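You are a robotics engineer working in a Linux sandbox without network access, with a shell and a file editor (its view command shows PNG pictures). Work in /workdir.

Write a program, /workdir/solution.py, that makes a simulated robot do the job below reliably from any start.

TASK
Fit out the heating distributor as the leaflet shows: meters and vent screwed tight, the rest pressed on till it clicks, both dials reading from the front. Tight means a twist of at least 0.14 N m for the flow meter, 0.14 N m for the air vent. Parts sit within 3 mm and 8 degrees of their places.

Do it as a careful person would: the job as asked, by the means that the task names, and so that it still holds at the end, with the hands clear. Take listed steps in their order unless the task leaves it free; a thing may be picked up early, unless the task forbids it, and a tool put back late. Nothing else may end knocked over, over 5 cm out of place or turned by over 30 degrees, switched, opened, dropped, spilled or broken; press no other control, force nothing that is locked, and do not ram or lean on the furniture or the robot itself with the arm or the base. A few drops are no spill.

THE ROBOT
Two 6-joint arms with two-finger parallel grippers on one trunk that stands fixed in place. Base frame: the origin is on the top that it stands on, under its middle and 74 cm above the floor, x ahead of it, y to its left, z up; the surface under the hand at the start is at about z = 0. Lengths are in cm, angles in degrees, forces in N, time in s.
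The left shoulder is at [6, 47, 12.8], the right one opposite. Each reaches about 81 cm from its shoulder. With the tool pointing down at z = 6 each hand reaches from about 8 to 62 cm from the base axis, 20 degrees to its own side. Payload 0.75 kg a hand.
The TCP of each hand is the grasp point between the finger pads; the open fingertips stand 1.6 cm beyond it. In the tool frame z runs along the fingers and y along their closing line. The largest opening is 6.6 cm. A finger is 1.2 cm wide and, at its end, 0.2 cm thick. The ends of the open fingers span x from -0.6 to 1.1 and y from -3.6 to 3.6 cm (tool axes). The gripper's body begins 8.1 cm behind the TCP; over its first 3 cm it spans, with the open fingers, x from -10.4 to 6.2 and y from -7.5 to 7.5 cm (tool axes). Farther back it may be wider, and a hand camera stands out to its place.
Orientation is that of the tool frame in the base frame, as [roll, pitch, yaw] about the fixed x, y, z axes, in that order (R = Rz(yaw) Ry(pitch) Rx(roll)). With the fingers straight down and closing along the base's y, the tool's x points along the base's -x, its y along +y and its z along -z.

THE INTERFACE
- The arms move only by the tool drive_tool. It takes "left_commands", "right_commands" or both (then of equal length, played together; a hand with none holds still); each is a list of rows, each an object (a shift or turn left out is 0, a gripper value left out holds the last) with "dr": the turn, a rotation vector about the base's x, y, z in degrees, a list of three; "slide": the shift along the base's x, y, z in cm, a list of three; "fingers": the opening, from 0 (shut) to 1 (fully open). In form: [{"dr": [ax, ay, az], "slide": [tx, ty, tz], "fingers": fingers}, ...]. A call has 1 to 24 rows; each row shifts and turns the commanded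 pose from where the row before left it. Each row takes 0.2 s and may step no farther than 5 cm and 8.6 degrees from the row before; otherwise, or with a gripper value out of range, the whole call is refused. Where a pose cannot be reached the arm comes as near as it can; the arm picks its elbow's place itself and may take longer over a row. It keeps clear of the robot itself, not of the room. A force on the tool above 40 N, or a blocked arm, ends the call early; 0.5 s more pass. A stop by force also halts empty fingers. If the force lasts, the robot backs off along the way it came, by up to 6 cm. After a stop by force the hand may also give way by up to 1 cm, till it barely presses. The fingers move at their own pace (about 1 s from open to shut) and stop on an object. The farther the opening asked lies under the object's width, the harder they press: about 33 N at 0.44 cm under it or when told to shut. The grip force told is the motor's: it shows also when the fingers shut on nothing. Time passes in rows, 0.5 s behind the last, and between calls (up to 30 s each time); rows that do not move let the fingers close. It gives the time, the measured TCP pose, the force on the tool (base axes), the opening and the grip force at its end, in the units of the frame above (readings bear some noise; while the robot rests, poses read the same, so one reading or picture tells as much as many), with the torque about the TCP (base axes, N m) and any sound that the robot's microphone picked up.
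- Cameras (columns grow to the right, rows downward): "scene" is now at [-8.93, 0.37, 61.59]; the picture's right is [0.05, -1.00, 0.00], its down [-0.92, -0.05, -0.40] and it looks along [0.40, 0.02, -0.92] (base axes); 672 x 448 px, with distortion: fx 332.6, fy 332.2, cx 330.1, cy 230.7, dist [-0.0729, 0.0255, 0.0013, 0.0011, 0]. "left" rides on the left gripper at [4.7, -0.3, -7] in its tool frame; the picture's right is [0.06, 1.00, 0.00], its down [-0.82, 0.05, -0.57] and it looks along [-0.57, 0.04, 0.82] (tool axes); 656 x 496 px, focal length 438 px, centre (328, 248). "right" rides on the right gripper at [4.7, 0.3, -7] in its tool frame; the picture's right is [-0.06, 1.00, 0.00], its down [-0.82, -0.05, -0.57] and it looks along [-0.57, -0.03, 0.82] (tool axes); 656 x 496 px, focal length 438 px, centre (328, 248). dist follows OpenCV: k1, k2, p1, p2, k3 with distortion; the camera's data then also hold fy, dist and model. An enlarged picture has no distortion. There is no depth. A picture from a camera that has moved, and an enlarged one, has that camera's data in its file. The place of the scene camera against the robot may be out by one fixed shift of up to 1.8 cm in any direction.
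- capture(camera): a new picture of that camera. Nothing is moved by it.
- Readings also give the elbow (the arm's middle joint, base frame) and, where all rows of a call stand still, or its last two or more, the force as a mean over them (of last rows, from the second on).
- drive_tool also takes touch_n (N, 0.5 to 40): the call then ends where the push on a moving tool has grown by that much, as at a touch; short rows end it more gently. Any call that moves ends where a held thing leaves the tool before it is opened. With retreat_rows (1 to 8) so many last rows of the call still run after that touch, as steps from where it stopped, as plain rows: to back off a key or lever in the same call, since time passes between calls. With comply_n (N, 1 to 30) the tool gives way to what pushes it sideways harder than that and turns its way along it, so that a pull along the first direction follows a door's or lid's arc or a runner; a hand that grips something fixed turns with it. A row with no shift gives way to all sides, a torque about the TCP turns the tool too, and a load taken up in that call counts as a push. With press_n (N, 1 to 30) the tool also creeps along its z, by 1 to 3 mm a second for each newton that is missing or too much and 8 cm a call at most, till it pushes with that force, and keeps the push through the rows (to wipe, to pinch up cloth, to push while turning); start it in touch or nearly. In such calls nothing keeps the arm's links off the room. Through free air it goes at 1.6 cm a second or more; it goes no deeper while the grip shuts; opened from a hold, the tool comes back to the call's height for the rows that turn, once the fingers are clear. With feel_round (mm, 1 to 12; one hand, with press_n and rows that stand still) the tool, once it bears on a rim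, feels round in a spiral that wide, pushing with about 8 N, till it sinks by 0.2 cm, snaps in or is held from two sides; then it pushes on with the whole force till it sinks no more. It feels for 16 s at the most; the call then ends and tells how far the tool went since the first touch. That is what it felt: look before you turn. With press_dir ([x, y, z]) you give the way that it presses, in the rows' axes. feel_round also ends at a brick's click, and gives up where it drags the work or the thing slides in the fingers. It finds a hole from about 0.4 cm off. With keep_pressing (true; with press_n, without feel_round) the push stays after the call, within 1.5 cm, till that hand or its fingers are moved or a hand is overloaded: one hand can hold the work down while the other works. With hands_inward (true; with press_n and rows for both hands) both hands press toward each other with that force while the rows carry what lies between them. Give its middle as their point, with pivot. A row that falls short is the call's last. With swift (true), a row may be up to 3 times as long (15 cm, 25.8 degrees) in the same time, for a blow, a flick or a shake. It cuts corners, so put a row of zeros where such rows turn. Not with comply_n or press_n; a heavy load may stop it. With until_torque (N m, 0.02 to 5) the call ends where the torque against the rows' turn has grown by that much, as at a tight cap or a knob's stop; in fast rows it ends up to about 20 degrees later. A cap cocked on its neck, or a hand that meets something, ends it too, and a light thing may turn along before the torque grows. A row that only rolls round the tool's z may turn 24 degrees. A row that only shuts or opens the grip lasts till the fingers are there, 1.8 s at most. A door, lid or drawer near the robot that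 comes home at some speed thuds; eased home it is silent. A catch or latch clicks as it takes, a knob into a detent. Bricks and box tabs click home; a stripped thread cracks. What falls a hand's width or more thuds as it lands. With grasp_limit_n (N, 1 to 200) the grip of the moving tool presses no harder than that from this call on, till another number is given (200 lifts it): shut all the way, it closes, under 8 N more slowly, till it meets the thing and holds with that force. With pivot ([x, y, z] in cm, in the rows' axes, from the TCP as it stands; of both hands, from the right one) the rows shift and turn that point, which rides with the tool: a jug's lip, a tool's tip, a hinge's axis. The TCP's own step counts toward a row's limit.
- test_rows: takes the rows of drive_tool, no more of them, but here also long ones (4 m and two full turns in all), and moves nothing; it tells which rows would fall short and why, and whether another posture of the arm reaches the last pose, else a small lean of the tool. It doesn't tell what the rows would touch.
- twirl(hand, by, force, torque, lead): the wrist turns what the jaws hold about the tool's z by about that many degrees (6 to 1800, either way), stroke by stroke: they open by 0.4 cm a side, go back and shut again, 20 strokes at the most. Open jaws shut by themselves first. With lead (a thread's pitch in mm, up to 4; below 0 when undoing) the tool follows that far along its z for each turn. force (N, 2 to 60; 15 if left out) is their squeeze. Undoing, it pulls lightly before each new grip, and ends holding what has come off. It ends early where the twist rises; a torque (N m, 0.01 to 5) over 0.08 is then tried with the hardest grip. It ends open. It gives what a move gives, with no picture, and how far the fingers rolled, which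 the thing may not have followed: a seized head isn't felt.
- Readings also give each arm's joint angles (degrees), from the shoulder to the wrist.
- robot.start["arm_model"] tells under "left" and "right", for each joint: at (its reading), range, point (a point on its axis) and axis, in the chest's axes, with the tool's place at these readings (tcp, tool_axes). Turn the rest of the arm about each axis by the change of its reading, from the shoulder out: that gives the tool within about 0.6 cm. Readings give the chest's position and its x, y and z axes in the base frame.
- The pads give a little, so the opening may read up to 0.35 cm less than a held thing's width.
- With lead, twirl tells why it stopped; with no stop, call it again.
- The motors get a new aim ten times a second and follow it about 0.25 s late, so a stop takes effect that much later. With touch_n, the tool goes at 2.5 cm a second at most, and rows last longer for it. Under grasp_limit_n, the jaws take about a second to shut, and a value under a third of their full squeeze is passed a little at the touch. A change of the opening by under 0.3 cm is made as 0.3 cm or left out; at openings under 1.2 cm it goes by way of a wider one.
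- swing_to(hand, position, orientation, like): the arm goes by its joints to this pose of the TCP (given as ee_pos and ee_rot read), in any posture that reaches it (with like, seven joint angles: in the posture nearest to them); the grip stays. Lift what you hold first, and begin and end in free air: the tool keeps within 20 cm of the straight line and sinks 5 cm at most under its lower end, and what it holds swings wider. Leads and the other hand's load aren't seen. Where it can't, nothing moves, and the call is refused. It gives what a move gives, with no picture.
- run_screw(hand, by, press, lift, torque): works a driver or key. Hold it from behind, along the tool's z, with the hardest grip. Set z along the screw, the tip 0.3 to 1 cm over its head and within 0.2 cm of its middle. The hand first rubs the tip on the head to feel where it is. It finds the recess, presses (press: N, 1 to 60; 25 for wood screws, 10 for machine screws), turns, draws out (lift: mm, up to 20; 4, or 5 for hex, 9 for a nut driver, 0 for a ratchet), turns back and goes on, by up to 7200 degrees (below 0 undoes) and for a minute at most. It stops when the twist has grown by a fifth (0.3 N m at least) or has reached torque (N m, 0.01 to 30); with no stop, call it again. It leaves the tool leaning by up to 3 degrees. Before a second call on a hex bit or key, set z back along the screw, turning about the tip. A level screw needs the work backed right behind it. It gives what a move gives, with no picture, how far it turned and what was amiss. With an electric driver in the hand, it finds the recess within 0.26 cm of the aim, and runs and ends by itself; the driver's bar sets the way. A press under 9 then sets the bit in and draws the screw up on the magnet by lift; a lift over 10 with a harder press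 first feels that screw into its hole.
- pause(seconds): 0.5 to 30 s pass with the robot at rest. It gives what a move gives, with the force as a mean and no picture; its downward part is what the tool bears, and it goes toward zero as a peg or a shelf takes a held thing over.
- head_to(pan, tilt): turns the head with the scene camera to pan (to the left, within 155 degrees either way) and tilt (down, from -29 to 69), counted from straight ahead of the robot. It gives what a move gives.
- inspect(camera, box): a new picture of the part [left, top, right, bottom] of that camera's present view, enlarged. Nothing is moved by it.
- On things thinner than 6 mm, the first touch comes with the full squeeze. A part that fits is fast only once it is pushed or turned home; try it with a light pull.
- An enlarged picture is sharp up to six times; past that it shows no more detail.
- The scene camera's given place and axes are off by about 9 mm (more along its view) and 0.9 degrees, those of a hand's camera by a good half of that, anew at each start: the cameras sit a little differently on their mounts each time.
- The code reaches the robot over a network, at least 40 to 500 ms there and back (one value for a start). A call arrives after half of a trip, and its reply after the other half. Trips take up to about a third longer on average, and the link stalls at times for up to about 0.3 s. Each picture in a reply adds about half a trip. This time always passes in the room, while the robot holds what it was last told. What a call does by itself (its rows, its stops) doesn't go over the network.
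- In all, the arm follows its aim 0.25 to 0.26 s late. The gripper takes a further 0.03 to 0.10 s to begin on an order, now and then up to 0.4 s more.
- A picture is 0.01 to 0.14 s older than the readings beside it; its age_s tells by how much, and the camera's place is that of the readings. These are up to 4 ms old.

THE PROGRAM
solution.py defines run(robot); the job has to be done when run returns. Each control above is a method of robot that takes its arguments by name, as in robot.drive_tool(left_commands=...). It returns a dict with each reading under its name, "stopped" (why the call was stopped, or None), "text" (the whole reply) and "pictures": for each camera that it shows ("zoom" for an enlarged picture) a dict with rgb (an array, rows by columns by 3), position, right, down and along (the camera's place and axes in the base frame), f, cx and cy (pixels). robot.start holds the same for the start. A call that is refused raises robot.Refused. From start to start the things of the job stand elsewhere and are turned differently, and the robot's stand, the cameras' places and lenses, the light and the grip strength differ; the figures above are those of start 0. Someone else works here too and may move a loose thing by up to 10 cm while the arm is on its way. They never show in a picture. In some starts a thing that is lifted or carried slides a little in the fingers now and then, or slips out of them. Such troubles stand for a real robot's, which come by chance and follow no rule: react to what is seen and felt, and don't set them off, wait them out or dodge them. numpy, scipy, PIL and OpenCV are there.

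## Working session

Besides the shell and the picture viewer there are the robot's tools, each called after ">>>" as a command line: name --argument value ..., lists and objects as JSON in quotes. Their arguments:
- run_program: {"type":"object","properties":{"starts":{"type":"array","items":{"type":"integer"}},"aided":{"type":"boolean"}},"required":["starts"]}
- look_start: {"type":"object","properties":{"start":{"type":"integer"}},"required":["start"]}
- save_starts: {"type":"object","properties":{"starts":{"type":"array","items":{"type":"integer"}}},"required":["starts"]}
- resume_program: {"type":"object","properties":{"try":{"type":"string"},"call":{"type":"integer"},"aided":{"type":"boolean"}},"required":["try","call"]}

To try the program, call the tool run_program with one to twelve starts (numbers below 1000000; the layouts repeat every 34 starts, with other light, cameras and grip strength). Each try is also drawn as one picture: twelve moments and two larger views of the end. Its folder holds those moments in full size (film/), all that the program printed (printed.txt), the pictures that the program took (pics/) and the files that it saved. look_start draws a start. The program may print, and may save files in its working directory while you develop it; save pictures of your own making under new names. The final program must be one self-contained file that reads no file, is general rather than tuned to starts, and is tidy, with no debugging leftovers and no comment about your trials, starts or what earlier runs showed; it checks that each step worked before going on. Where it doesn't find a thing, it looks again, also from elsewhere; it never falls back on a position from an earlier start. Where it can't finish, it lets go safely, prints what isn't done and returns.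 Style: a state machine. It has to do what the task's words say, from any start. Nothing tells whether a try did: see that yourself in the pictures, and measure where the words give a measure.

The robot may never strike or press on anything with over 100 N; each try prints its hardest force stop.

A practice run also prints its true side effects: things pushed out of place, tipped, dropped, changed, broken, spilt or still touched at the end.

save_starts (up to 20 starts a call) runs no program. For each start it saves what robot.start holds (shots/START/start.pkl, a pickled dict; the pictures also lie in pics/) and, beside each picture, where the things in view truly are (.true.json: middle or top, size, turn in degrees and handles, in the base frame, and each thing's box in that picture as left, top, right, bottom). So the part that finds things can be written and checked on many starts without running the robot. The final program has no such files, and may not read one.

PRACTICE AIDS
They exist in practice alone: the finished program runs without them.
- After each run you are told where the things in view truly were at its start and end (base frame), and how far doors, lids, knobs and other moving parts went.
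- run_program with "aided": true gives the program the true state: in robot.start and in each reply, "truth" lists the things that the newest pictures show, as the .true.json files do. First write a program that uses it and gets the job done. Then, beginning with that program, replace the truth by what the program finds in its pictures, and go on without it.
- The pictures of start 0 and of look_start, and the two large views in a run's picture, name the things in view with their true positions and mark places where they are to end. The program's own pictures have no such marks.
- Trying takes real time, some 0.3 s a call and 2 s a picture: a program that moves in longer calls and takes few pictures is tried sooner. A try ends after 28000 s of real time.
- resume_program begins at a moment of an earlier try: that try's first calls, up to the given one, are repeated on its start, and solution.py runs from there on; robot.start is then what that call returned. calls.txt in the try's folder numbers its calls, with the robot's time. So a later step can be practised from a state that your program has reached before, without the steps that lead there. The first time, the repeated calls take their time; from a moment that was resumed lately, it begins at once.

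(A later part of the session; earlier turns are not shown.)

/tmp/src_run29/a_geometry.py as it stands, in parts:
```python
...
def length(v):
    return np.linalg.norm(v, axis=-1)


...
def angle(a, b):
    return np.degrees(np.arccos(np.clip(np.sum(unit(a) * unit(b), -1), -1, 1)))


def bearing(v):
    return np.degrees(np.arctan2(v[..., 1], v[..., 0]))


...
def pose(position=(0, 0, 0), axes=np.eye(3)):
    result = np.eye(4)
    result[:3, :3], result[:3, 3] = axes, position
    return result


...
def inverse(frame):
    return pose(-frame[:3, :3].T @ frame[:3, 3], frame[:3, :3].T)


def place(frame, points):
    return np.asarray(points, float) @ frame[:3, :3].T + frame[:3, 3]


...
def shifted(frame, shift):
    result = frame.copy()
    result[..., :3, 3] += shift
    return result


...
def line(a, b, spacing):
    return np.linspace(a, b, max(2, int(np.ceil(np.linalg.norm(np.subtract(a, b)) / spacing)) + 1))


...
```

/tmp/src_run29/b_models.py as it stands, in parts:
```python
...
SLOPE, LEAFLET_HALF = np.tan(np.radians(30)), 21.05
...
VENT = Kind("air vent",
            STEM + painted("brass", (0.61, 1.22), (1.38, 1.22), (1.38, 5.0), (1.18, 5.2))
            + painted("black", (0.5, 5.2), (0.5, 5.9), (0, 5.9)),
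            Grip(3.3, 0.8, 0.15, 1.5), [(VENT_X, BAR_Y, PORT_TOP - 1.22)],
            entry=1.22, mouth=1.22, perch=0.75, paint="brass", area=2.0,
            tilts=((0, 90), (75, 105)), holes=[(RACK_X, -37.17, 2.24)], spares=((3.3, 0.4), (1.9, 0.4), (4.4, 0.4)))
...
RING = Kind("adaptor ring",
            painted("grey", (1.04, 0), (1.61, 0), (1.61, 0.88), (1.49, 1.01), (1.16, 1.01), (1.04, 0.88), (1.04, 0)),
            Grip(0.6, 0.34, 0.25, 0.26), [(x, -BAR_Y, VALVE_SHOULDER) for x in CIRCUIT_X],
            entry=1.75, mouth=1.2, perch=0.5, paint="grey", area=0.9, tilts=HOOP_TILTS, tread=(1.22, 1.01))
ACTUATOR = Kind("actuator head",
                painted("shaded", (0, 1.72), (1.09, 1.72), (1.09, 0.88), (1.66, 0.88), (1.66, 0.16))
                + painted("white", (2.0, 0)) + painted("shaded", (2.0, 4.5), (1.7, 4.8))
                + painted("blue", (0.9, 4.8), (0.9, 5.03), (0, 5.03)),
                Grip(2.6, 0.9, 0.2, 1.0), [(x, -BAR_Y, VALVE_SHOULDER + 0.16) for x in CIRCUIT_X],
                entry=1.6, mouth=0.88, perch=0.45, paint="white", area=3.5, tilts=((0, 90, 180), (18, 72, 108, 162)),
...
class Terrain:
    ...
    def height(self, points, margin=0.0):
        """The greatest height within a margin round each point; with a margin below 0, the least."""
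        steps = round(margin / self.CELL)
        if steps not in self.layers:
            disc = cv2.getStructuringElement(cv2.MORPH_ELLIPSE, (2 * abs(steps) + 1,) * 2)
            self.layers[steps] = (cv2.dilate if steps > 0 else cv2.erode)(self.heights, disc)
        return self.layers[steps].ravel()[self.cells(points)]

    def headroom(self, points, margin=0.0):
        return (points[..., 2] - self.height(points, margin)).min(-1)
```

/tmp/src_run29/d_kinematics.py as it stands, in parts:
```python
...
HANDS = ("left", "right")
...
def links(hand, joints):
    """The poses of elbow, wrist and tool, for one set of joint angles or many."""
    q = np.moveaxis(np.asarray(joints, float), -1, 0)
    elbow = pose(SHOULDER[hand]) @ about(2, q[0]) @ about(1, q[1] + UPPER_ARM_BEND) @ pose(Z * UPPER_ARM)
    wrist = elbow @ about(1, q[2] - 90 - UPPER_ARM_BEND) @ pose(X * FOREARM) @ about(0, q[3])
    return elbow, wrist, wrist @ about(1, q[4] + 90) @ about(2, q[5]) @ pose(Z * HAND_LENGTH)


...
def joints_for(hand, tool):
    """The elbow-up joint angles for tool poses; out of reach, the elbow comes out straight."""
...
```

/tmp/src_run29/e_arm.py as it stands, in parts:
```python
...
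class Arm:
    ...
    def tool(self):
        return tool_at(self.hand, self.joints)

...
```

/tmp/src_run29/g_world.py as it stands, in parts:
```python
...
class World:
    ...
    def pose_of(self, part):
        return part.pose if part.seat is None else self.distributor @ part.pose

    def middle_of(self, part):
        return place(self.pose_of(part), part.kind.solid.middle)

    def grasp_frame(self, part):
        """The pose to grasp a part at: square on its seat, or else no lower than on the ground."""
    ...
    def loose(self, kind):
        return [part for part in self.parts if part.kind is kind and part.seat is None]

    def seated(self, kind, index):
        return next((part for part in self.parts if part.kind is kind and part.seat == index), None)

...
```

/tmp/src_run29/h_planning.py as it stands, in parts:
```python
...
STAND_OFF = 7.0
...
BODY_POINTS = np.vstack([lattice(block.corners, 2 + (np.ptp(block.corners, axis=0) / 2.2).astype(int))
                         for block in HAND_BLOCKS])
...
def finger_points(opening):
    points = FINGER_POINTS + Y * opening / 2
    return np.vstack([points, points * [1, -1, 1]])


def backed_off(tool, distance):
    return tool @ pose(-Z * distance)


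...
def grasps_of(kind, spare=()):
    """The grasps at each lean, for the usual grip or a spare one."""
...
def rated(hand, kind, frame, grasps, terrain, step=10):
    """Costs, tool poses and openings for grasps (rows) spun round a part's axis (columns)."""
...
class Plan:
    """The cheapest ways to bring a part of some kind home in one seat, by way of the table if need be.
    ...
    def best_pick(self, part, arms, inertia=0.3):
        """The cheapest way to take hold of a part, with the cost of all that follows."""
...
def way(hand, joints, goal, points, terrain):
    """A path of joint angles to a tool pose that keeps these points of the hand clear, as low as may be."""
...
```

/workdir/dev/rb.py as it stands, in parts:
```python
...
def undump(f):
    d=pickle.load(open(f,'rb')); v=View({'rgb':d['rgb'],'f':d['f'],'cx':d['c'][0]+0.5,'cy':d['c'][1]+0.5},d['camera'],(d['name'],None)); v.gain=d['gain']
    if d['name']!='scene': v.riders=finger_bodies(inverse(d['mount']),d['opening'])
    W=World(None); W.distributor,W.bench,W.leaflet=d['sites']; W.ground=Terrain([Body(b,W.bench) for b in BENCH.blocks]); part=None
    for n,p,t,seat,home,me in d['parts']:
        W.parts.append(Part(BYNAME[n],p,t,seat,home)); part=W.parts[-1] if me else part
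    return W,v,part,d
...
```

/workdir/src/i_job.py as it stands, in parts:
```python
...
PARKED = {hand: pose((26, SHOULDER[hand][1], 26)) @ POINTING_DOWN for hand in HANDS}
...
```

```bash
cd /workdir; ls runs/029_start110 | grep -E 'v07[4-7]|d07[4-7]'; ls runs/029_start110/film; ./S 29 110 | sed -n '/#79[0-9] /,$p' | cut -c1-140 | grep -v '^CARRY' | head -50; grep -n -E "LEAFLET|HAND_BLOCKS|POST" -A2 src/b_models.py | head -60
```

```text
v0743.jpg
v0768.jpg
v0770.jpg
v0772.jpg
v0777.jpg
00_0s.png
01_53s.png
02_99s.png
03_169s.png
04_271s.png
05_425s.png
06_594s.png
07_772s.png
08_950s.png
09_1169s.png
10_1408s.png
11_1709s.png
PRESS_ON_TOP #790 t1303 ('actuator head', 0) right sb5.0 at [27.29 2.73 10.85] tilt 1 cost 0.4 left slant 0 elbow 
 #800 drive_tool stopped in row 1 (left hand) at 40 N 
APPROACH #803 t1325 ('actuator head', 1) left sb0.0 at [27.36 2.73 10.86] tilt 0 cost 1.3 right slant 5 elbow 57
DRAW_OFF #808 t1337 ('actuator head', 1) right sb0.0
PERCH #818 t1346 ('actuator head', 1) right sb0.0 at [27.28 -2.62 13.96] tilt 0 cost 0.2 right slant 5 elbow 75
PRESS #826 t1353 ('actuator head', 1) right sb0.0
 #829 drive_tool heard: snap
APPROACH #832 t1359 ('actuator head', 0) right sb0.0 at [50.37 -17.49 2.09] tilt 89 cost 12.9 right slant 31 elbow
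PERCH #847 t1385 ('actuator head', 0) right sb0.0 at [27.66 2.73 14.52] tilt 3 cost 6.4 right slant 69 elbow 66
PRESS_ON_TOP #856 t1394 ('actuator head', 0) right sb0.0 at [27.47 2.68 10.92] tilt 1 cost 0.5 left slant 0 elbow 
 #863 drive_tool heard: snap
APPROACH #866 t1415 ('actuator head', 2) left sb0.0 at [24.47 -43.09 3.31] tilt 90 cost 5.1 right slant 25 elbow 1
PERCH #879 t1437 ('actuator head', 2) right sb0.0 at [27.64 -8.12 14.33] tilt 2 cost 4.5 right slant 66 elbow 118
PRESS_ON_TOP #891 t1448 ('actuator head', 2) right sb0.0 at [27.48 -8.29 10.86] tilt 0 cost 0.3 right slant 0 elbo
APPROACH #904 t1464 ('actuator head', 3) right sb0.0 at [27.37 -8.34 10.87] tilt 0 cost 0.4 right slant 0 elbow 86
DRAW_OFF #908 t1469 ('actuator head', 3) right sb0.0
PERCH #918 t1482 ('actuator head', 3) right sb0.0 at [27.27 -13.9 13.79] tilt 0 cost 0.1 right slant 0 elbow 99
PRESS #924 t1486 ('actuator head', 3) right sb0.0
 #926 drive_tool heard: snap
APPROACH #929 t1491 ('actuator head', 2) right sb0.0 at [17.79 -32.82 3.25] tilt 91 cost 8.6 right slant 1 elbow 1
SET_DOWN #940 t1507 ('actuator head', 2) right sb0.0 at [11.19 -9.13 4.29] tilt 90 cost 8.3 right slant 6 elbow 11
APPROACH #945 t1514 ('actuator head', 2) right sb0.6 at [11.09 -8.79 1.99] tilt 89 cost 5.3 right slant 44 elbow 1
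PERCH #959 t1542 ('actuator head', 2) right sb0.6 at [27.24 -8.2 13.85] tilt 2 cost 3.1 right slant 45 elbow 122
PRESS_ON_TOP #970 t1553 ('actuator head', 2) right sb0.6 at [27.4 -8.22 10.96] tilt 0 cost 0.4 right slant 0 elbow
 #977 drive_tool heard: snap
APPROACH #980 t1568 ('red dial', 0) right sb0.0 at [37.74 -35.07 2.94] tilt 0 cost 5.5 right slant 0 elbow 118
SET_DOWN #992 t1586 ('red dial', 0) right sb0.0 at [12.05 -0.05 4.06] tilt 0 cost 5.2 right slant 0 elbow 85
APPROACH #997 t1591 ('red dial', 0) right sb0.6 at [11.97 0.04 1.68] tilt 0 cost 3.0 left slant 0 elbow 84
PERCH #1010 t1614 ('red dial', 0) left sb0.6 at [34.38 8.24 12.97] tilt 0 cost 2.7 left slant 0 elbow 74
FACE #1026 t1627 ('red dial', 0) left sb0.6
PRESS #1035 t1642 ('red dial', 0) left sb0.6
 #1036 drive_tool heard: snap
APPROACH #1039 t1646 ('blue dial', 0) left sb0.0 at [30.01 -29.98 2.86] tilt 0 cost 4.7 right slant 20 elbow 116
PERCH #1051 t1664 ('blue dial', 0) right sb0.0 at [27.42 8.4 12.88] tilt 1 cost 4.3 right slant 18 elbow 56
FACE #1064 t1680 ('blue dial', 0) left sb0.0
PRESS #1083 t1701 ('blue dial', 0) left sb0.0
 #1084 drive_tool heard: snap
FINISH #1087 t1705 ('blue dial', 0) left sb0.0
END #1088 t1709 mem269 [-0. -0.05 0.04 -0.37 0.71 1.47 0.14 0.39 -0.63 -0.9 2.51 0.09 0.46 -0.45 -0.9 0.08 -0.22 -0.03 -0.2
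17:HAND_BLOCKS = [box((-3.2, 3.2), (-7.5, 7.5), (-12, -8.1)),      # the rails that the fingers run on
18-               box((-10.4, 0), (-3.2, 3.2), (-14, -8.1)),       # a bracket
19-               box((2.8, 7.0), (-2.8, 2.8), (-11, -5.8)),       # the camera
--
23:POST = box((-14, 2.5), (-2.5, 2.5), (0, 70))
24-STANDS = [box((-20, 5.5), (-5.5, 5.5), (0, 3))]
25-for _y in (47, -47):
--
85:SLOPE, LEAFLET_HALF = np.tan(np.radians(30)), 21.05
86:LEAFLET = Block([(x, side * LEAFLET_HALF, z) for side in (1, -1)
87-                 for x, z in ((0.3, 0), (0.3, 0.5), (26.2 * SLOPE, 26.2), (17, 26.2), (17, 0))])
88:LEAFLET_STEPS = [box((z * SLOPE + 0.1, 17), (-LEAFLET_HALF, LEAFLET_HALF), (0, z + 0.4)) for z in np.arange(0, 26, 0.4)]
89:LEAFLET_CORNERS = [(z * SLOPE, side * LEAFLET_HALF, z) for side, z in ((1, 16), (1, 0.5), (-1, 0.5), (-1, 16))]
90:LEAFLET_EDGES = Wire(zip(LEAFLET_CORNERS, LEAFLET_CORNERS[1:]), 0.4)
91:LEAFLET_MARKS = [mark for white, inset in ((1, 0.5), (-1, -0.5)) for mark in
92-                 [((0.3 + inset, y, 0.5), "white", white) for y in range(-20, 21, 4)]
93:                 + [((z * SLOPE, side * (LEAFLET_HALF - inset), z), "white", 2 * white)
94-                    for z in (3, 8) for side in (1, -1)]]
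95-
```

View /workdir/runs/029_start110/v0768.jpg

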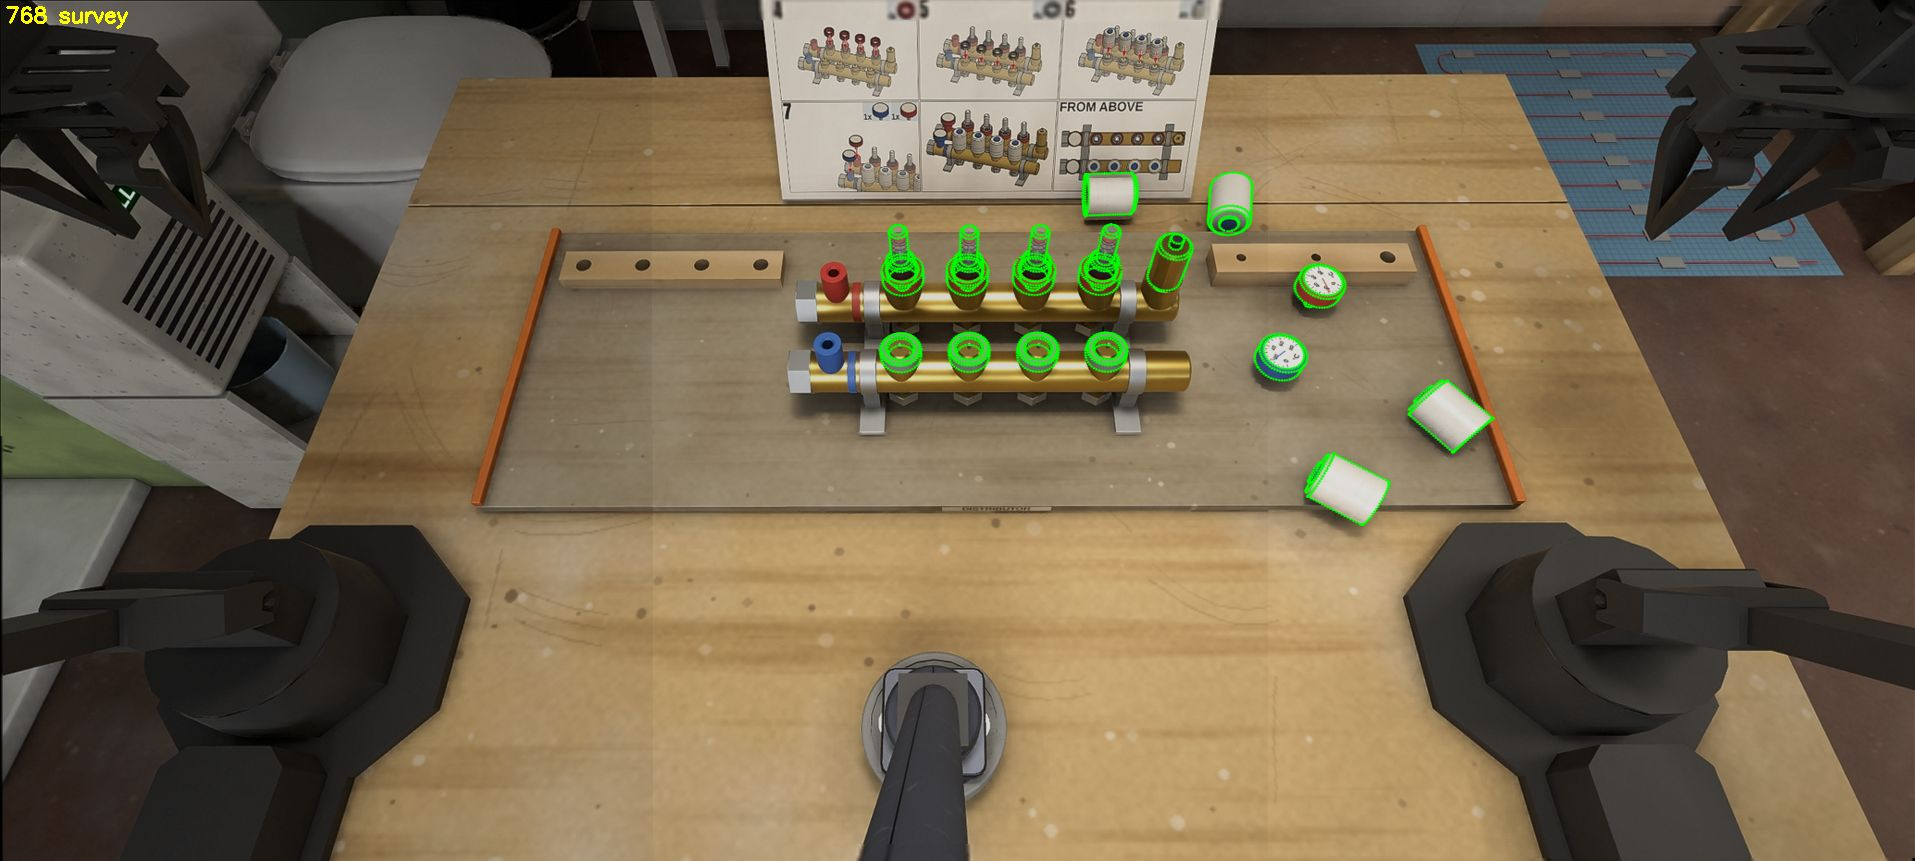

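```bash
cd /workdir; sed -n 1,30p src/b_models.py; cat src/d_kinematics.py | sed -n 1,110p; ls runs/029_start110/d*.pkl | tr '\n' ' '; grep -n -A45 "^class Terrain" src/a_geometry.py
```

```text
# -------------------------------------------------------------------- models

FULL_OPENING, FINGERTIP = 6.6, 1.55
FINGER_CORNERS = np.array([(-0.1, 0, 1.55), (0.8, 0, 1.55), (-0.1, 0.15, 1.55), (0.8, 0.15, 1.55),
                           (-2.2, 0.45, -4.7), (1.9, 0.45, -4.7), (-2.2, 0.9, -4.7), (1.9, 3.6, -4.7)])
KNUCKLE_CORNERS = np.array([(2.15, 0.4, -4.1), (2.15, 3.5, -4.1), (2.75, 0.45, -4.6), (2.75, 4.0, -4.6),
                            (2.75, 0.45, -8.1), (2.75, 4.2, -8.1), (1.2, 0.45, -8.1), (1.2, 4.2, -8.1),
                            (1.2, 0.4, -4.1), (1.2, 3.5, -4.1)])
FINGER_BLOCKS = {side: [Block(corners * [1, side, 1]) for corners in (FINGER_CORNERS, KNUCKLE_CORNERS)]
                 for side in (1, -1)}
OPEN_FINGER_EDGES = Wire([(np.multiply(a, [1, side, 1]), np.multiply(b, [1, side, 1]))
                          for side in (1, -1) for a, b in [((0.77, 3.263, 1.538), (-0.07, 3.263, 1.538)),
                                                           ((-0.128, 3.27, 1.447), (-1.51, 3.596, -3.0)),
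                                                           ((0.972, 3.237, 1.428), (1.896, 5.059, -3.0))]], 0.06)


HAND_BLOCKS = [box((-3.2, 3.2), (-7.5, 7.5), (-12, -8.1)),      # the rails that the fingers run on
               box((-10.4, 0), (-3.2, 3.2), (-14, -8.1)),       # a bracket
               box((2.8, 7.0), (-2.8, 2.8), (-11, -5.8)),       # the camera
               box((-3.5, 3.5), (-3.5, 3.5), (-23, -12))]       # the wrist

# The robot's stands: the post of the head and the two arms' bases.
POST = box((-14, 2.5), (-2.5, 2.5), (0, 70))
STANDS = [box((-20, 5.5), (-5.5, 5.5), (0, 3))]
for _y in (47, -47):
    STANDS += [Block([(x, _y + y, z) for x, y in ((16.2, 6), (10, 12), (-20, 12), (16.2, -6), (10, -12), (-20, -12))
                      for z in (0, 2.5)]), box((-20, 13), (_y - 7.5, _y + 7.5), (0, 16))]


def finger_bodies(tool, opening):
# ---------------------------------------------------------------- kinematics
# Joints: waist, shoulder, elbow, forearm roll, wrist pitch, wrist roll.

HANDS = ("left", "right")
SHOULDER = {"left": np.array([6, 47, 12.8]), "right": np.array([6, -47, 12.8])}
UPPER_ARM, FOREARM, HAND_LENGTH, UPPER_ARM_BEND = 30.585, 30.0, 19.97, 11.227
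WRIST_REACH = 60.05
JOINT_LOW = np.array([-170, -98, 22, -165, 8, -168])
JOINT_HIGH = np.array([170, 66, 172, 165, 121, 168])
POINTING_DOWN = about(1, 180)


def links(hand, joints):
    """The poses of elbow, wrist and tool, for one set of joint angles or many."""
    q = np.moveaxis(np.asarray(joints, float), -1, 0)
    elbow = pose(SHOULDER[hand]) @ about(2, q[0]) @ about(1, q[1] + UPPER_ARM_BEND) @ pose(Z * UPPER_ARM)
    wrist = elbow @ about(1, q[2] - 90 - UPPER_ARM_BEND) @ pose(X * FOREARM) @ about(0, q[3])
    return elbow, wrist, wrist @ about(1, q[4] + 90) @ about(2, q[5]) @ pose(Z * HAND_LENGTH)


def tool_at(hand, joints):
    return links(hand, joints)[2]


def joints_for(hand, tool):
    """The elbow-up joint angles for tool poses; out of reach, the elbow comes out straight."""
    wrist = tool[..., :3, 3] - HAND_LENGTH * tool[..., :3, 2] - SHOULDER[hand]
    span = length(wrist)
    rise = np.arccos(np.clip((UPPER_ARM ** 2 + span ** 2 - FOREARM ** 2) / (2 * UPPER_ARM * span), -1, 1))
    fold = np.arccos(np.clip((span ** 2 - UPPER_ARM ** 2 - FOREARM ** 2) / (2 * UPPER_ARM * FOREARM), -1, 1))
    waist = bearing(wrist)
    shoulder = angle(wrist, Z) - np.degrees(rise) - UPPER_ARM_BEND
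    elbow = np.degrees(fold) + UPPER_ARM_BEND
    rest = np.swapaxes(about(2, waist) @ about(1, shoulder + elbow), -1, -2) @ tool
    roll = np.degrees(np.arctan2(rest[..., 1, 2], rest[..., 0, 2]))
    pitch = np.degrees(np.arccos(np.clip(rest[..., 2, 2], -1, 1)))
    spin = np.degrees(np.arctan2(rest[..., 2, 1], -rest[..., 2, 0]))
    return np.stack([waist, shoulder, elbow, roll, pitch, spin], -1)


def joint_margins(joints):
    return np.minimum(joints - JOINT_LOW, JOINT_HIGH - joints)


def within_reach(hand, tool):
    """A tool pose, leaned outward about its TCP if the wrist can't get there otherwise."""
    out = tool[:3, 3] - SHOULDER[hand]
    widest = (out @ out + HAND_LENGTH ** 2 - WRIST_REACH ** 2) / (2 * length(out) * HAND_LENGTH)
    excess = angle(tool[:3, 2], out) - np.degrees(np.arccos(np.clip(widest, -1, 1)))
    return nudged(tool, np.r_[0, 0, 0, unit(np.cross(tool[:3, 2], out)) * max(excess, 0)])


def joints_toward(hand, tool):
    """Joint angles for a tool pose, or for one near it that the arm can take up."""
    return np.clip(joints_for(hand, within_reach(hand, tool)), JOINT_LOW, JOINT_HIGH)


def straight(hand, start, goal):
    """Joint angles that lead the tool along a straight line."""
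    twist = twist_to(start, goal)
    count = int(max(length(twist[:3]) / 2, length(twist[3:]) / 7)) + 1
    return [joints_toward(hand, nudged(start, twist * (k + 1) / count)) for k in range(count)]


def jacobian(hand, joints):
    """The tool's twist per degree of each joint."""
    tools = tool_at(hand, joints + np.vstack([np.zeros(6), np.eye(6) * 0.01]))
    return np.array([twist_to(tools[0], tool) for tool in tools[1:]]).T / 0.01


def read_pose(reply, hand):
    axes = Rotation.from_euler("xyz", reply[hand + "_ee_rot"], degrees=True).as_matrix()
    return pose(reply[hand + "_ee_pos"], axes)


def camera_pose(picture):
    u, _, vt = np.linalg.svd(np.array([picture["right"], picture["down"], picture["along"]]).T)
    return pose(picture["position"], u @ vt)


# --------------------------------------------------------------- calibration

class Calibration:
    """A Kalman filter over what is unknown at a start, fed by pictures of known shapes.

    Its state holds each arm's joint offsets and camera mount error, the scene camera's
    error, and the x, y and yaw of the distributor and of the bench.
    """

    OFFSETS = {"left": slice(0, 6), "right": slice(6, 12)}
    MOUNT = {"left": slice(12, 18), "right": slice(18, 24), "scene": slice(24, 30)}
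    SITE = {DISTRIBUTOR: slice(30, 33), BENCH: slice(33, 36)}
    NOISE = {DISTRIBUTOR: np.diag(np.square([0.02, 0.02, 0.03, 0.07, 0.07, 0.07])),
             BENCH: np.diag(np.square([0.1, 0.1, 0.15, 0.3, 0.3, 0.2]))}

    def __init__(self, start):
        joints, mount = [0.7, 0.7, 0.8, 2.2, 2.2, 2.5], [0.5] * 3 + [0.35] * 3
        self.state = np.zeros(36)
        self.spread = np.diag(np.square(joints * 2 + mount * 2 + [1.2] * 3 + [0.7] * 3 + [2.0] * 6))
        self.nominal = {hand: inverse(read_pose(start, hand)) @ camera_pose(start["pictures"][hand])
                        for hand in HANDS}

    def offsets(self, hand):
        return self.state[self.OFFSETS[hand]]

    def mount(self, hand, state=None):
        return nudged(self.nominal[hand], (self.state if state is None else state)[self.MOUNT[hand]])

    def camera(self, name, told, state=None):
        """A camera's true pose from its arm's read joints or, for the scene camera, its told pose."""
runs/029_start110/d0010_survey.pkl runs/029_start110/d0027_survey.pkl runs/029_start110/d0036_survey.pkl runs/029_start110/d0050_hold.pkl runs/029_start110/d0052_hold.pkl runs/029_start110/d0067_hold.pkl runs/029_start110/d0069_hold.pkl runs/029_start110/d0072_hold.pkl runs/029_start110/d0075_hold.pkl runs/029_start110/d0136_hold.pkl runs/029_start110/d0145_hold.pkl runs/029_start110/d0151_hold.pkl runs/029_start110/d0156_hold.pkl runs/029_start110/d0218_hold.pkl runs/029_start110/d0220_hold.pkl runs/029_start110/d0223_hold.pkl runs/029_start110/d0227_hold.pkl runs/029_start110/d0290_hold.pkl runs/029_start110/d0292_hold.pkl runs/029_start110/d0295_hold.pkl runs/029_start110/d0301_hold.pkl runs/029_start110/d0359_hold.pkl runs/029_start110/d0361_hold.pkl runs/029_start110/d0364_hold.pkl runs/029_start110/d0368_hold.pkl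 runs/029_start110/d0431_hold.pkl runs/029_start110/d0446_hold.pkl runs/029_start110/d0448_hold.pkl runs/029_start110/d0482_hold.pkl runs/029_start110/d0484_hold.pkl runs/029_start110/d0500_hold.pkl runs/029_start110/d0502_hold.pkl runs/029_start110/d0562_hold.pkl runs/029_start110/d0567_hold.pkl runs/029_start110/d0701_hold.pkl runs/029_start110/d0913_hold.pkl runs/029_start110/d0940_hold.pkl runs/029_start110/d0959_hold.pkl 
```

```bash
cd /workdir/dev; grep -n -A42 "^class Terrain" ../src/*.py | cut -d- -f3- | head -60; cat > t_110.py <<'E'
from rb import *
import types
W,v,p,d=undump('/workdir/runs/029_start110/d0701_hold.pkl')
for q in W.parts:
    if q.kind is RING and q.seat is None:
        free=[i for i in range(4) if not W.seated(RING,i)]; q.seat=free[0]; q.pose=pose(RING.seats[q.seat])
    if q.seat is not None: q.home=True
print('leaflet',W.leaflet[:3,3],bearing(W.leaflet[:3,0]))
part=min(W.loose(ACTUATOR),key=lambda q:length(W.middle_of(q)-[51,-17.9,2])); print(W.middle_of(part),W.pose_of(part)[:3,2])
arms={h:types.SimpleNamespace(hand=h,joints=joints_for(h,PARKED[h])) for h in HANDS}
plan=Plan(W,ACTUATOR,0,True); st=plan.best_pick(part,arms); print(st.cost,st.hand,st.opening,'\n',st.tool)
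goal=backed_off(st.tool,STAND_OFF); print('joints',joints_for('right',st.tool),joints_for('right',goal))
terrain=W.terrain(); pts=np.vstack([BODY_POINTS,finger_points(6.6)[::2]])
path=way('right',arms['right'].joints,goal,pts,terrain)
Li=inverse(W.leaflet)
def gap(P):
    L=place(Li,P); dx=(L[:,2]*SLOPE-L[:,0])*np.cos(np.radians(30)); dy=np.abs(L[:,1])-LEAFLET_HALF; dz=L[:,2]-26.2
    g=np.maximum(np.maximum(dx,dy),dz); return g.min(),L[g.argmin()],g.argmin()
for q in path:
    e,w,t=links('right',q); g=gap(place(t,pts))
    print(q.round(0),t[:3,3],'hand gap %.1f'%g[0],g[1],pts[g[2]],'wrist',place(Li,w[:3,3]),'forearm %.1f'%gap(line(e[:3,3],w[:3,3],1))[0],'room %.1f'%terrain.headroom(place(t,pts),0))
E
python3 t_110.py
```

```text
../src/b_models.py:174:class Terrain:
    """A map of how high things stand."""

    CELL, CORNER, SHAPE = 0.2, np.array([-24, -72]), np.array([520, 720])

    def __init__(self, bodies):
        self.heights = np.zeros(self.SHAPE, np.float32)
        blocks = [place(frame, solid.corners) for solid, frame in bodies if isinstance(solid, Block)]
        for corners in sorted(blocks, key=lambda corners: corners[:, 2].max()):
            outline = cv2.convexHull(((corners[:, :2] - self.CORNER) / self.CELL - 0.5).astype(np.float32))
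            cv2.fillConvexPoly(self.heights, np.round(outline[..., ::-1] * 16).astype(np.int32),
                               corners[:, 2].max(), shift=4)
        for solid, frame in bodies:
            if isinstance(solid, Lathe):
                points = place(frame, solid.skin(0.14))
                np.maximum.at(self.heights.ravel(), self.cells(points), points[:, 2].astype(np.float32))
        self.layers = {0: self.heights}

    def cells(self, points):
        i, j = (np.clip(((points[..., k] - self.CORNER[k]) / self.CELL).astype(int), 0, self.SHAPE[k] - 1)
                for k in (0, 1))
        return i * self.SHAPE[1] + j

    def height(self, points, margin=0.0):
        """The greatest height within a margin round each point; with a margin below 0, the least."""
        steps = round(margin / self.CELL)
        if steps not in self.layers:
            disc = cv2.getStructuringElement(cv2.MORPH_ELLIPSE, (2 * abs(steps) + 1,) * 2)
            self.layers[steps] = (cv2.dilate if steps > 0 else cv2.erode)(self.heights, disc)
        return self.layers[steps].ravel()[self.cells(points)]

    def headroom(self, points, margin=0.0):
        return (points[..., 2] - self.height(points, margin)).min(-1)


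leaflet [51.77 -5.44  0.  ] -0.3621324664766785
[ 51.   -17.87   2.11] [ 0.   -1.    0.03]
inf None None 
 NoneTraceback (most recent call last):
  File "/workdir/dev/t_110.py", line 12, in <module>
    goal=backed_off(st.tool,STAND_OFF); print('joints',joints_for('right',st.tool),joints_for('right',goal))
  File "/workdir/src/h_planning.py", line 26, in backed_off
    return tool @ pose(-Z * distance)
           ~~~~~^~~~~~~~~~~~~~~~~~~~~
ValueError: matmul: Input operand 0 does not have enough dimensions (has 0, gufunc core with signature (n?,k),(k,m?)->(n?,m?) requires 1)
```

```bash
cd /workdir/dev; python3 - <<'E'
s=open('t_110.py').read()
s=s.replace("plan=Plan(W,ACTUATOR,0,True); st=plan.best_pick(part,arms); print(st.cost,st.hand,st.opening,'\\n',st.tool)","""D0=W.distributor
for dx in itertools.product((0,-0.15,0.15,-0.3),(0,0.15,-0.15)):
    W.distributor=shifted(D0,np.r_[dx,0]); plan=Plan(W,ACTUATOR,0,True); st=plan.best_pick(part,arms)
    print(dx,st.cost,st.hand,st.opening,st.tool is not None and angle(st.tool[:3,2],-Z))
    if np.isfinite(st.cost): break
print(st.tool)""")
open('t_110.py','w').write(s)
E
python3 t_110.py
```

```text
leaflet [51.77 -5.44  0.  ] -0.3621324664766785
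[ 51.   -17.87   2.11] [ 0.   -1.    0.03]
(0, 0) inf None None False
(0, 0.15) inf None None False
(0, -0.15) inf None None False
(-0.15, 0) inf None None False
(-0.15, 0.15) inf None None False
(-0.15, -0.15) inf None None False
(0.15, 0) inf None None False
(0.15, 0.15) inf None None False
(0.15, -0.15) inf None None False
(-0.3, 0) inf None None False
(-0.3, 0.15) inf None None False
(-0.3, -0.15) inf None None False
NoneTraceback (most recent call last):
  File "/workdir/dev/t_110.py", line 17, in <module>
    goal=backed_off(st.tool,STAND_OFF); print('joints',joints_for('right',st.tool),joints_for('right',goal))
  File "/workdir/src/h_planning.py", line 26, in backed_off
    return tool @ pose(-Z * distance)
           ~~~~~^~~~~~~~~~~~~~~~~~~~~
ValueError: matmul: Input operand 0 does not have enough dimensions (has 0, gufunc core with signature (n?,k),(k,m?)->(n?,m?) requires 1)
```

```bash
cd /workdir/dev; cat > t_110.py <<'E'
from rb import *
import types
W,v,p,d=undump('/workdir/runs/029_start110/d0701_hold.pkl')
for q in W.parts:
    if q.kind is RING and q.seat is None:
        free=[i for i in range(4) if not W.seated(RING,i)]; q.seat=free[0]; q.pose=pose(RING.seats[q.seat])
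    if q.seat is not None: q.home=True
print([(q.kind.name[:4],q.seat,W.middle_of(q)) for q in W.parts])
part=min(W.loose(ACTUATOR),key=lambda q:length(W.middle_of(q)-[51,-17.9,2]))
fr=W.grasp_frame(part); print(fr, W.distributor)
for but in ([part],[part,W.seated(VENT,0)],W.parts):
  terrain=W.terrain(but)
  for spare in [(),*ACTUATOR.spares]:
    c,t,o=rated('right',ACTUATOR,fr,grasps_of(ACTUATOR,spare),terrain)
    i=np.unravel_index(c.argmin(),c.shape); print(spare,c.min(),np.isfinite(c).sum(),o[i],t[i][:3,2],t[i][:3,1])
E
python3 t_110.py; grep -n "survey\|CHOOSE\|APPROACH" /workdir/runs/029_start110/log.txt | sed -n '/#7[0-4][0-9] /p' | cut -c1-170
```

```text
[('actu', None, array([ 24.4 , -43.18,   3.34])), ('actu', None, array([ 17.77, -32.94,   3.25])), ('blue', None, array([ 29.99, -30.12,   2.86])), ('actu', None, array([ 51.  , -17.87,   2.11])), ('red ', None, array([ 37.7 , -34.98,   2.94])), ('actu', None, array([ 49.38, -29.63,   2.01])), ('air ', 0, array([ 34.55, -19.31,  10.78])), ('lock', 1, array([34.65, -2.83,  9.41])), ('lock', 2, array([34.61, -8.37,  9.48])), ('lock', 3, array([ 34.6 , -13.87,   9.48])), ('flow', 2, array([34.54, -8.41, 11.39])), ('flow', 0, array([34.61,  2.66, 11.39])), ('flow', 1, array([34.59, -2.89, 11.33])), ('lock', 0, array([34.65,  2.55,  9.44])), ('adap', 2, array([27.41, -8.36,  8.63])), ('adap', 0, array([27.44,  2.64,  8.5 ])), ('adap', 1, array([27.42, -2.86,  8.51])), ('adap', 3, array([ 27.38, -13.85,   8.63])), ('flow', 3, array([ 34.54, -13.94,  11.43]))]
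[[  0.     1.     0.    50.99]
 [ -0.03   0.    -1.   -15.35]
 [ -1.     0.     0.03   2.03]
 [  0.     0.     0.     1.  ]] [[-0.    1.   -0.   31.01]
 [-1.   -0.    0.   -4.49]
 [ 0.    0.    1.   -0.07]
 [ 0.    0.    0.    1.  ]]
() inf 0 0.0 [ 0.   -1.    0.03] [1. 0. 0.]
(2.6, 0.45) inf 0 0.0 [ 0.   -1.    0.03] [1. 0. 0.]
(1.0, 0.45) inf 0 0.0 [ 0.   -1.    0.03] [1. 0. 0.]
(4.0, 0.45) inf 0 0.0 [ 0.   -1.    0.03] [1. 0. 0.]
() inf 0 0.0 [ 0.   -1.    0.03] [1. 0. 0.]
(2.6, 0.45) inf 0 0.0 [ 0.   -1.    0.03] [1. 0. 0.]
(1.0, 0.45) inf 0 0.0 [ 0.   -1.    0.03] [1. 0. 0.]
(4.0, 0.45) inf 0 0.0 [ 0.   -1.    0.03] [1. 0. 0.]
() inf 0 0.0 [ 0.   -1.    0.03] [1. 0. 0.]
(2.6, 0.45) 11.713335702438508 1 4.7 [ 0.58 -0.44 -0.68] [-0.77 -0.02 -0.64]
(1.0, 0.45) inf 0 0.0 [ 0.   -1.    0.03] [1. 0. 0.]
(4.0, 0.45) 10.585537508644098 1 4.9 [ 0.61 -0.36 -0.71] [-0.77 -0.02 -0.64]
526:CHOOSE #709 t1180 cpu96 ('adaptor ring', 1) left sb0.0
534:CHOOSE #719 t1198 cpu96 ('adaptor ring', 1) right sb0.0
535:APPROACH #719 t1198 cpu96 ('adaptor ring', 0) right sb0.0 at [ 6.3  21.6   0.44] tilt 0 cost 0.4 left slant 0 open 4.3 elbow 138
556:CHOOSE #743 t1226 cpu97 ('adaptor ring', 0) left sb0.0
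557:APPROACH #743 t1226 cpu98 ('actuator head', 0) left sb0.0 at [ 51.   -17.87   2.11] tilt 88 cost 21.6 right slant 40 open 4.7 elbow 102
561:CHOOSE #747 t1239 cpu98 ('actuator head', 0) right sb1.0
562:APPROACH #747 t1239 cpu99 ('actuator head', 0) right sb1.0 at [ 51.   -17.87   2.11] tilt 88 cost 22.3 right slant 40 open 4.7 elbow 102
```

```bash
cd /workdir/dev; cat >> t_110.py <<'E'
print(len(BODY_POINTS))
D0=W.distributor
for dx in itertools.product(np.arange(-0.6,0.7,0.1),(0,0.15,-0.15)):
    W.distributor=shifted(D0,np.r_[dx,0]); terrain=W.terrain([part])
    for spare in [(),*ACTUATOR.spares]:
        c,t,o=rated('right',ACTUATOR,fr,grasps_of(ACTUATOR,spare),terrain)
        for i in zip(*np.nonzero(np.isfinite(c))):
            P=place(t[i],BODY_POINTS-Z*STAND_OFF); h=P[:,2]-terrain.height(P,0)
            print(np.round(dx,2),spare,'%.1f'%c[i],o[i],'slant %.0f'%angle(t[i][:3,2],-Z),'elbow %.0f'%joints_for('right',t[i])[2],'room at stand-off %.1f'%h.min(),BODY_POINTS[h.argmin()],P[h.argmin()])
E
python3 t_110.py | tail -n +22 | head -20
```

```text
[-0.6   0.15] (1.0, 0.45) 12.8 4.4 slant 41 elbow 92 room at stand-off -3.9 [ -1.07   7.5  -10.05] [ 33.69 -13.29  10.91]
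[-0.1   0.15] (4.0, 0.45) 11.3 4.7 slant 40 elbow 102 room at stand-off -3.3 [ 1.07  7.5  -8.1 ] [ 34.85 -20.04   9.77]
```

```bash
cd /workdir/dev; cat t_plan.py; (time python3 t_plan.py) > /tmp/plan_old.txt 2>&1; tail -30 /tmp/plan_old.txt
```

```text
from ds import *
class FA:
    def __init__(s,h): s.hand=h; s.joints=joints_for(h,PARKED[h])
def world_of(s):
    d,cal,v,hv=quick(s); W=World(cal); W.learn_sites(v); W.find_leaflet(v); W.survey(v); return W
def lean_of(frame,tool): return LEANS[nearest_lean(inverse(frame)@tool)]
if __name__=='__main__':
  for s in [int(a) for a in sys.argv[1:]] or STARTS:
    W=world_of(s); arms={h:FA(h) for h in HANDS}; out=[]; t0=time.time(); n=0
    for kind in KINDS:
        supply=SHOULDER["left" if sum(p.pose[1,3] for p in W.loose(kind))>0 else "right"]
        for i in sorted(range(len(kind.seats)),key=lambda i:-length(W.seat(kind,i)[:3,3]-supply)):
            txt=kind.name.split()[-1][:3]+':'
            for step in range(5):
                if not W.loose(kind): txt+='none'; break
                P=Plan(W,kind,i,True); n+=1; st,part=min([(P.best_pick(p,arms),p) for p in W.loose(kind)],key=lambda c:min(c[0].cost,99)-W.urgency(c[1])+W.mismatch(c[1],i))
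                if np.isinf(st.cost): txt+='INF(%s tilt %d)'%(W.middle_of(part)[:2].round(),angle(part.pose[:3,2],Z)); W.parts.remove(part); break
                g=squared_up(inverse(W.grasp_frame(part))@st.tool); d,seat=P.best_drop(part,arms[st.hand],g)
                txt+='%s%d[%d/%d]'%(st.hand[0].upper(),round(st.cost),angle(st.tool[:3,2],-Z),angle(d.tool[:3,2],-Z) if d.tool is not None else -1)
                if np.isinf(d.cost): txt+='NODROP'; W.parts.remove(part); break
                if seat:
                    W.parts.remove(part); h=min(HANDS,key=lambda h:P.driving[h].min()); l=LEANS[P.driving[h].argmin()]
                    txt+='!' if P.finishing[st.hand][nearest_lean(g)]<P.regrasp else h[0]+('%d'%l if l else '')
                    if kind in TURNED: txt+='(%d)'%np.ptp(P.best_stroke(None)[2])
                    break
                part.pose=tidied(kind,d.tool@inverse(g)); txt+='>' if part.pose[2,2]>0.9 else '~'
            W.parts.append(Part(kind,pose(kind.seats[i]),seat=i,home=True)); out.append(txt)
    print(s,'%.0fs/%d'%(time.time()-t0,n),' '.join(out))
0 15s/23 met:L3[19/19]r(320) met:L3[10/10]l(320) met:L3[0/0]l(320) met:L13[1/4]~L6[29/59]l(320) ven:R3[0/0]r(320) col:L6[4/4]>R4[4/4]! col:L4[4/4]! col:L3[0/0]! col:L3[0/0]! rin:L2[9/9]! rin:L0[0/0]! rin:L0[0/0]! rin:L0[0/0]! hea:R11[25/74]l hea:R5[30/59]l hea:R5[40/50]l hea:R5[39/50]r dia:R5[4/4]>L3[0/0]l(180) dia:R7[9/9]>L3[0/0]l(160)
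2 13s/24 met:L5[40/40]r(320) met:L4[29/29]r(320) met:L11[9/9]~L7[30/59]r(320) met:L8[30/59]l(320) ven:R2[0/0]r(320) col:L5[0/0]>R3[0/0]! col:L5[0/0]>R3[0/0]! col:L6[9/29]r-5 col:L4[4/4]! rin:L2[0/0]>R0[0/0]! rin:L2[8/25]r rin:L2[10/10]! rin:L0[0/0]! hea:R5[43/45]l hea:R4[47/39]r hea:R5[20/69]r hea:R4[38/50]r dia:R5[0/0]>L3[0/0]l(180) dia:R5[17/19]l(160)
3 7s/25 met:L6[40/39]r(320) met:L4[29/30]r(320) met:L4[19/19]r(320) met:L4[10/10]l(320) ven:R2[0/0]r(320) col:L5[0/0]>R3[0/0]! col:L5[0/0]>R3[0/0]! col:L6[15/29]r-5 col:L6[29/9]! rin:L2[0/0]>R0[0/0]! rin:L2[0/0]>R0[0/0]! rin:L2[14/14]r rin:L1[0/0]! hea:R9[10/0]~R5[30/59]l hea:R5[25/65]r hea:R5[26/60]r hea:R5[41/44]r dia:R5[0/0]>L3[4/4]l(180) dia:R5[19/19]l(160)
4 16s/22 met:L4[19/19]r(320) met:L3[4/4]l(320) met:L3[4/4]l(320) met:L3[0/0]l(330) ven:R4[29/29]l(320) col:L6[14/14]r-5 col:L4[4/4]! col:L4[31/4]! col:L5[30/4]! rin:L2[10/9]! rin:L0[0/0]! rin:L0[0/0]! rin:none hea:R6[54/34]>L0[0/0]! hea:R7[51/39]>L0[0/0]! hea:R10[12/10]~L5[39/50]l hea:R12[26/25]~R6[50/39]l-10 dia:R4[10/9]r(160) dia:R12[25/25]l-15(50)
6 14s/25 met:L6[39/39]r(320) met:L4[29/29]r(320) met:L4[19/19]r(320) met:L8[27/64]l(320) ven:R4[29/29]l(320) col:L5[0/0]>R3[0/0]! col:L5[4/4]>R3[0/0]! col:L6[7/29]r-5 col:L6[1/34]>L4[4/4]! rin:L3[0/0]>R1[4/4]! rin:L4[0/0]>R2[4/4]! rin:L5[19/19]r10 rin:L3[9/9]! hea:R9[40/50]>L2[10/10]! hea:R9[45/45]r10 hea:R2[4/4]! hea:R7[26/64]r-5 dia:R3[4/4]r(180) dia:R3[4/4]r(160)
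7 10s/23 met:L8[29/30]r-10(140) met:L5[25/25]r(320) met:L4[14/14]r(320) met:L8[26/69]r(320) ven:R11[25/25]r-10(70) col:R8[29/30]r10 col:L7[25/25]r-5 col:L6[19/19]r-5 col:L4[4/4]! rin:L3[0/0]>R1[4/4]! rin:L3[0/0]>R1[4/4]! rin:L3[0/0]>R1[4/4]! rin:L3[19/19]r hea:R9[11/4]~R5[45/45]r hea:R5[30/59]r hea:R5[40/50]r hea:R5[45/44]r dia:R3[4/4]l(200) dia:R3[0/0]r(160)
9 7s/23 met:L6[40/40]r(320) met:L4[29/29]r(320) met:L4[19/19]r(320) met:L4[9/9]l(320) ven:none col:L5[0/0]>R3[0/0]! col:L5[0/0]>R3[0/0]! col:L6[19/19]r-5 col:L7[3/39]l-5 rin:L2[0/0]>R0[0/0]! rin:L2[0/0]>R0[0/0]! rin:L2[10/10]! rin:L1[0/0]! hea:L8[48/39]l hea:R5[36/50]r hea:R4[41/45]r hea:R5[31/54]r dia:R7[14/14]>L3[0/0]l(200) dia:R5[19/19]l(160)
11 9s/25 met:L9[29/59]r(320) met:L4[29/29]r(320) met:L4[19/19]r(320) met:L3[9/10]l(320) ven:R2[0/0]r(320) col:L5[0/0]>R3[0/0]! col:L5[0/0]>R3[0/0]! col:L6[19/19]r-5 col:L5[36/9]! rin:L2[0/0]>R0[0/0]! rin:L2[0/0]>R0[0/0]! rin:L3[6/34]r rin:none hea:R8[5/4]~R5[34/55]l hea:R6[15/74]r hea:R5[42/45]r hea:R9[24/24]~R5[39/50]r dia:R5[0/0]>L3[0/0]l(180) dia:R5[19/19]l(160)
13 9s/25 met:L5[36/40]r(320) met:L4[29/29]r(320) met:L4[19/19]r(320) met:L4[10/10]l(320) ven:R2[0/0]r(320) col:L5[0/0]>R3[0/0]! col:L5[0/0]>R3[0/0]! col:L6[1/29]r-5 col:L6[3/30]l-5 rin:L2[0/0]>R0[0/0]! rin:L2[0/0]>R0[0/0]! rin:L2[9/9]! rin:L0[0/0]! hea:R5[21/65]l hea:R5[35/54]r hea:R5[32/55]r hea:R5[34/54]r dia:R5[0/0]>L3[0/0]l(180) dia:R15[40/50]~L7[40/49]l(160)
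14 13s/25 met:L5[40/40]r(320) met:L4[30/29]r(320) met:L7[29/59]r(320) met:L12[0/0]~L6[34/55]l(320) ven:R2[0/0]r(320) col:L5[0/0]>R3[0/0]! col:L5[0/0]>R3[0/0]! col:L6[19/19]r-5 col:L7[3/39]l-5 rin:L2[0/0]>R0[0/0]! rin:L2[0/0]>R0[0/0]! rin:L2[10/10]! rin:none hea:R5[41/49]l hea:R5[44/45]r hea:R5[30/59]r hea:R8[15/14]~R5[45/45]r dia:R6[0/0]>L3[0/0]l(190) dia:R6[19/19]l(160)
15 22s/25 met:L6[40/40]r(320) met:L4[29/29]r(320) met:L4[19/19]r(320) met:L12[0/0]~L7[30/59]l(320) ven:R2[0/0]r(330) col:L5[0/0]>R3[0/0]! col:L5[0/0]>R3[0/0]! col:L6[6/29]r-5 col:L4[4/4]! rin:L2[0/0]>R0[0/0]! rin:L2[0/0]>R0[0/0]! rin:L2[10/9]! rin:none hea:R5[32/54]l hea:R4[41/45]r hea:R7[23/70]r hea:R10[33/29]~R5[39/50]r dia:R5[4/4]>L3[0/0]l(180) dia:R5[19/19]l(160)
16 15s/24 met:L6[40/40]r(320) met:L4[29/29]r(320) met:L4[19/19]r(320) met:L8[44/65]l(320) ven:R2[0/0]r(320) col:L5[0/0]>R3[0/0]! col:L5[0/0]>R3[0/0]! col:L6[4/29]r-5 col:L6[18/25]l-5 rin:L2[0/0]>R0[0/0]! rin:L2[0/0]>R0[0/0]! rin:L2[9/10]! rin:L0[0/0]! hea:R7[18/74]l hea:R5[37/50]r hea:R5[27/59]r hea:R5[43/44]r dia:R6[0/0]>L3[0/0]l(200) dia:R5[19/19]l(160)

real	3m28.050s
user	5m29.241s
sys	0m0.706s
```

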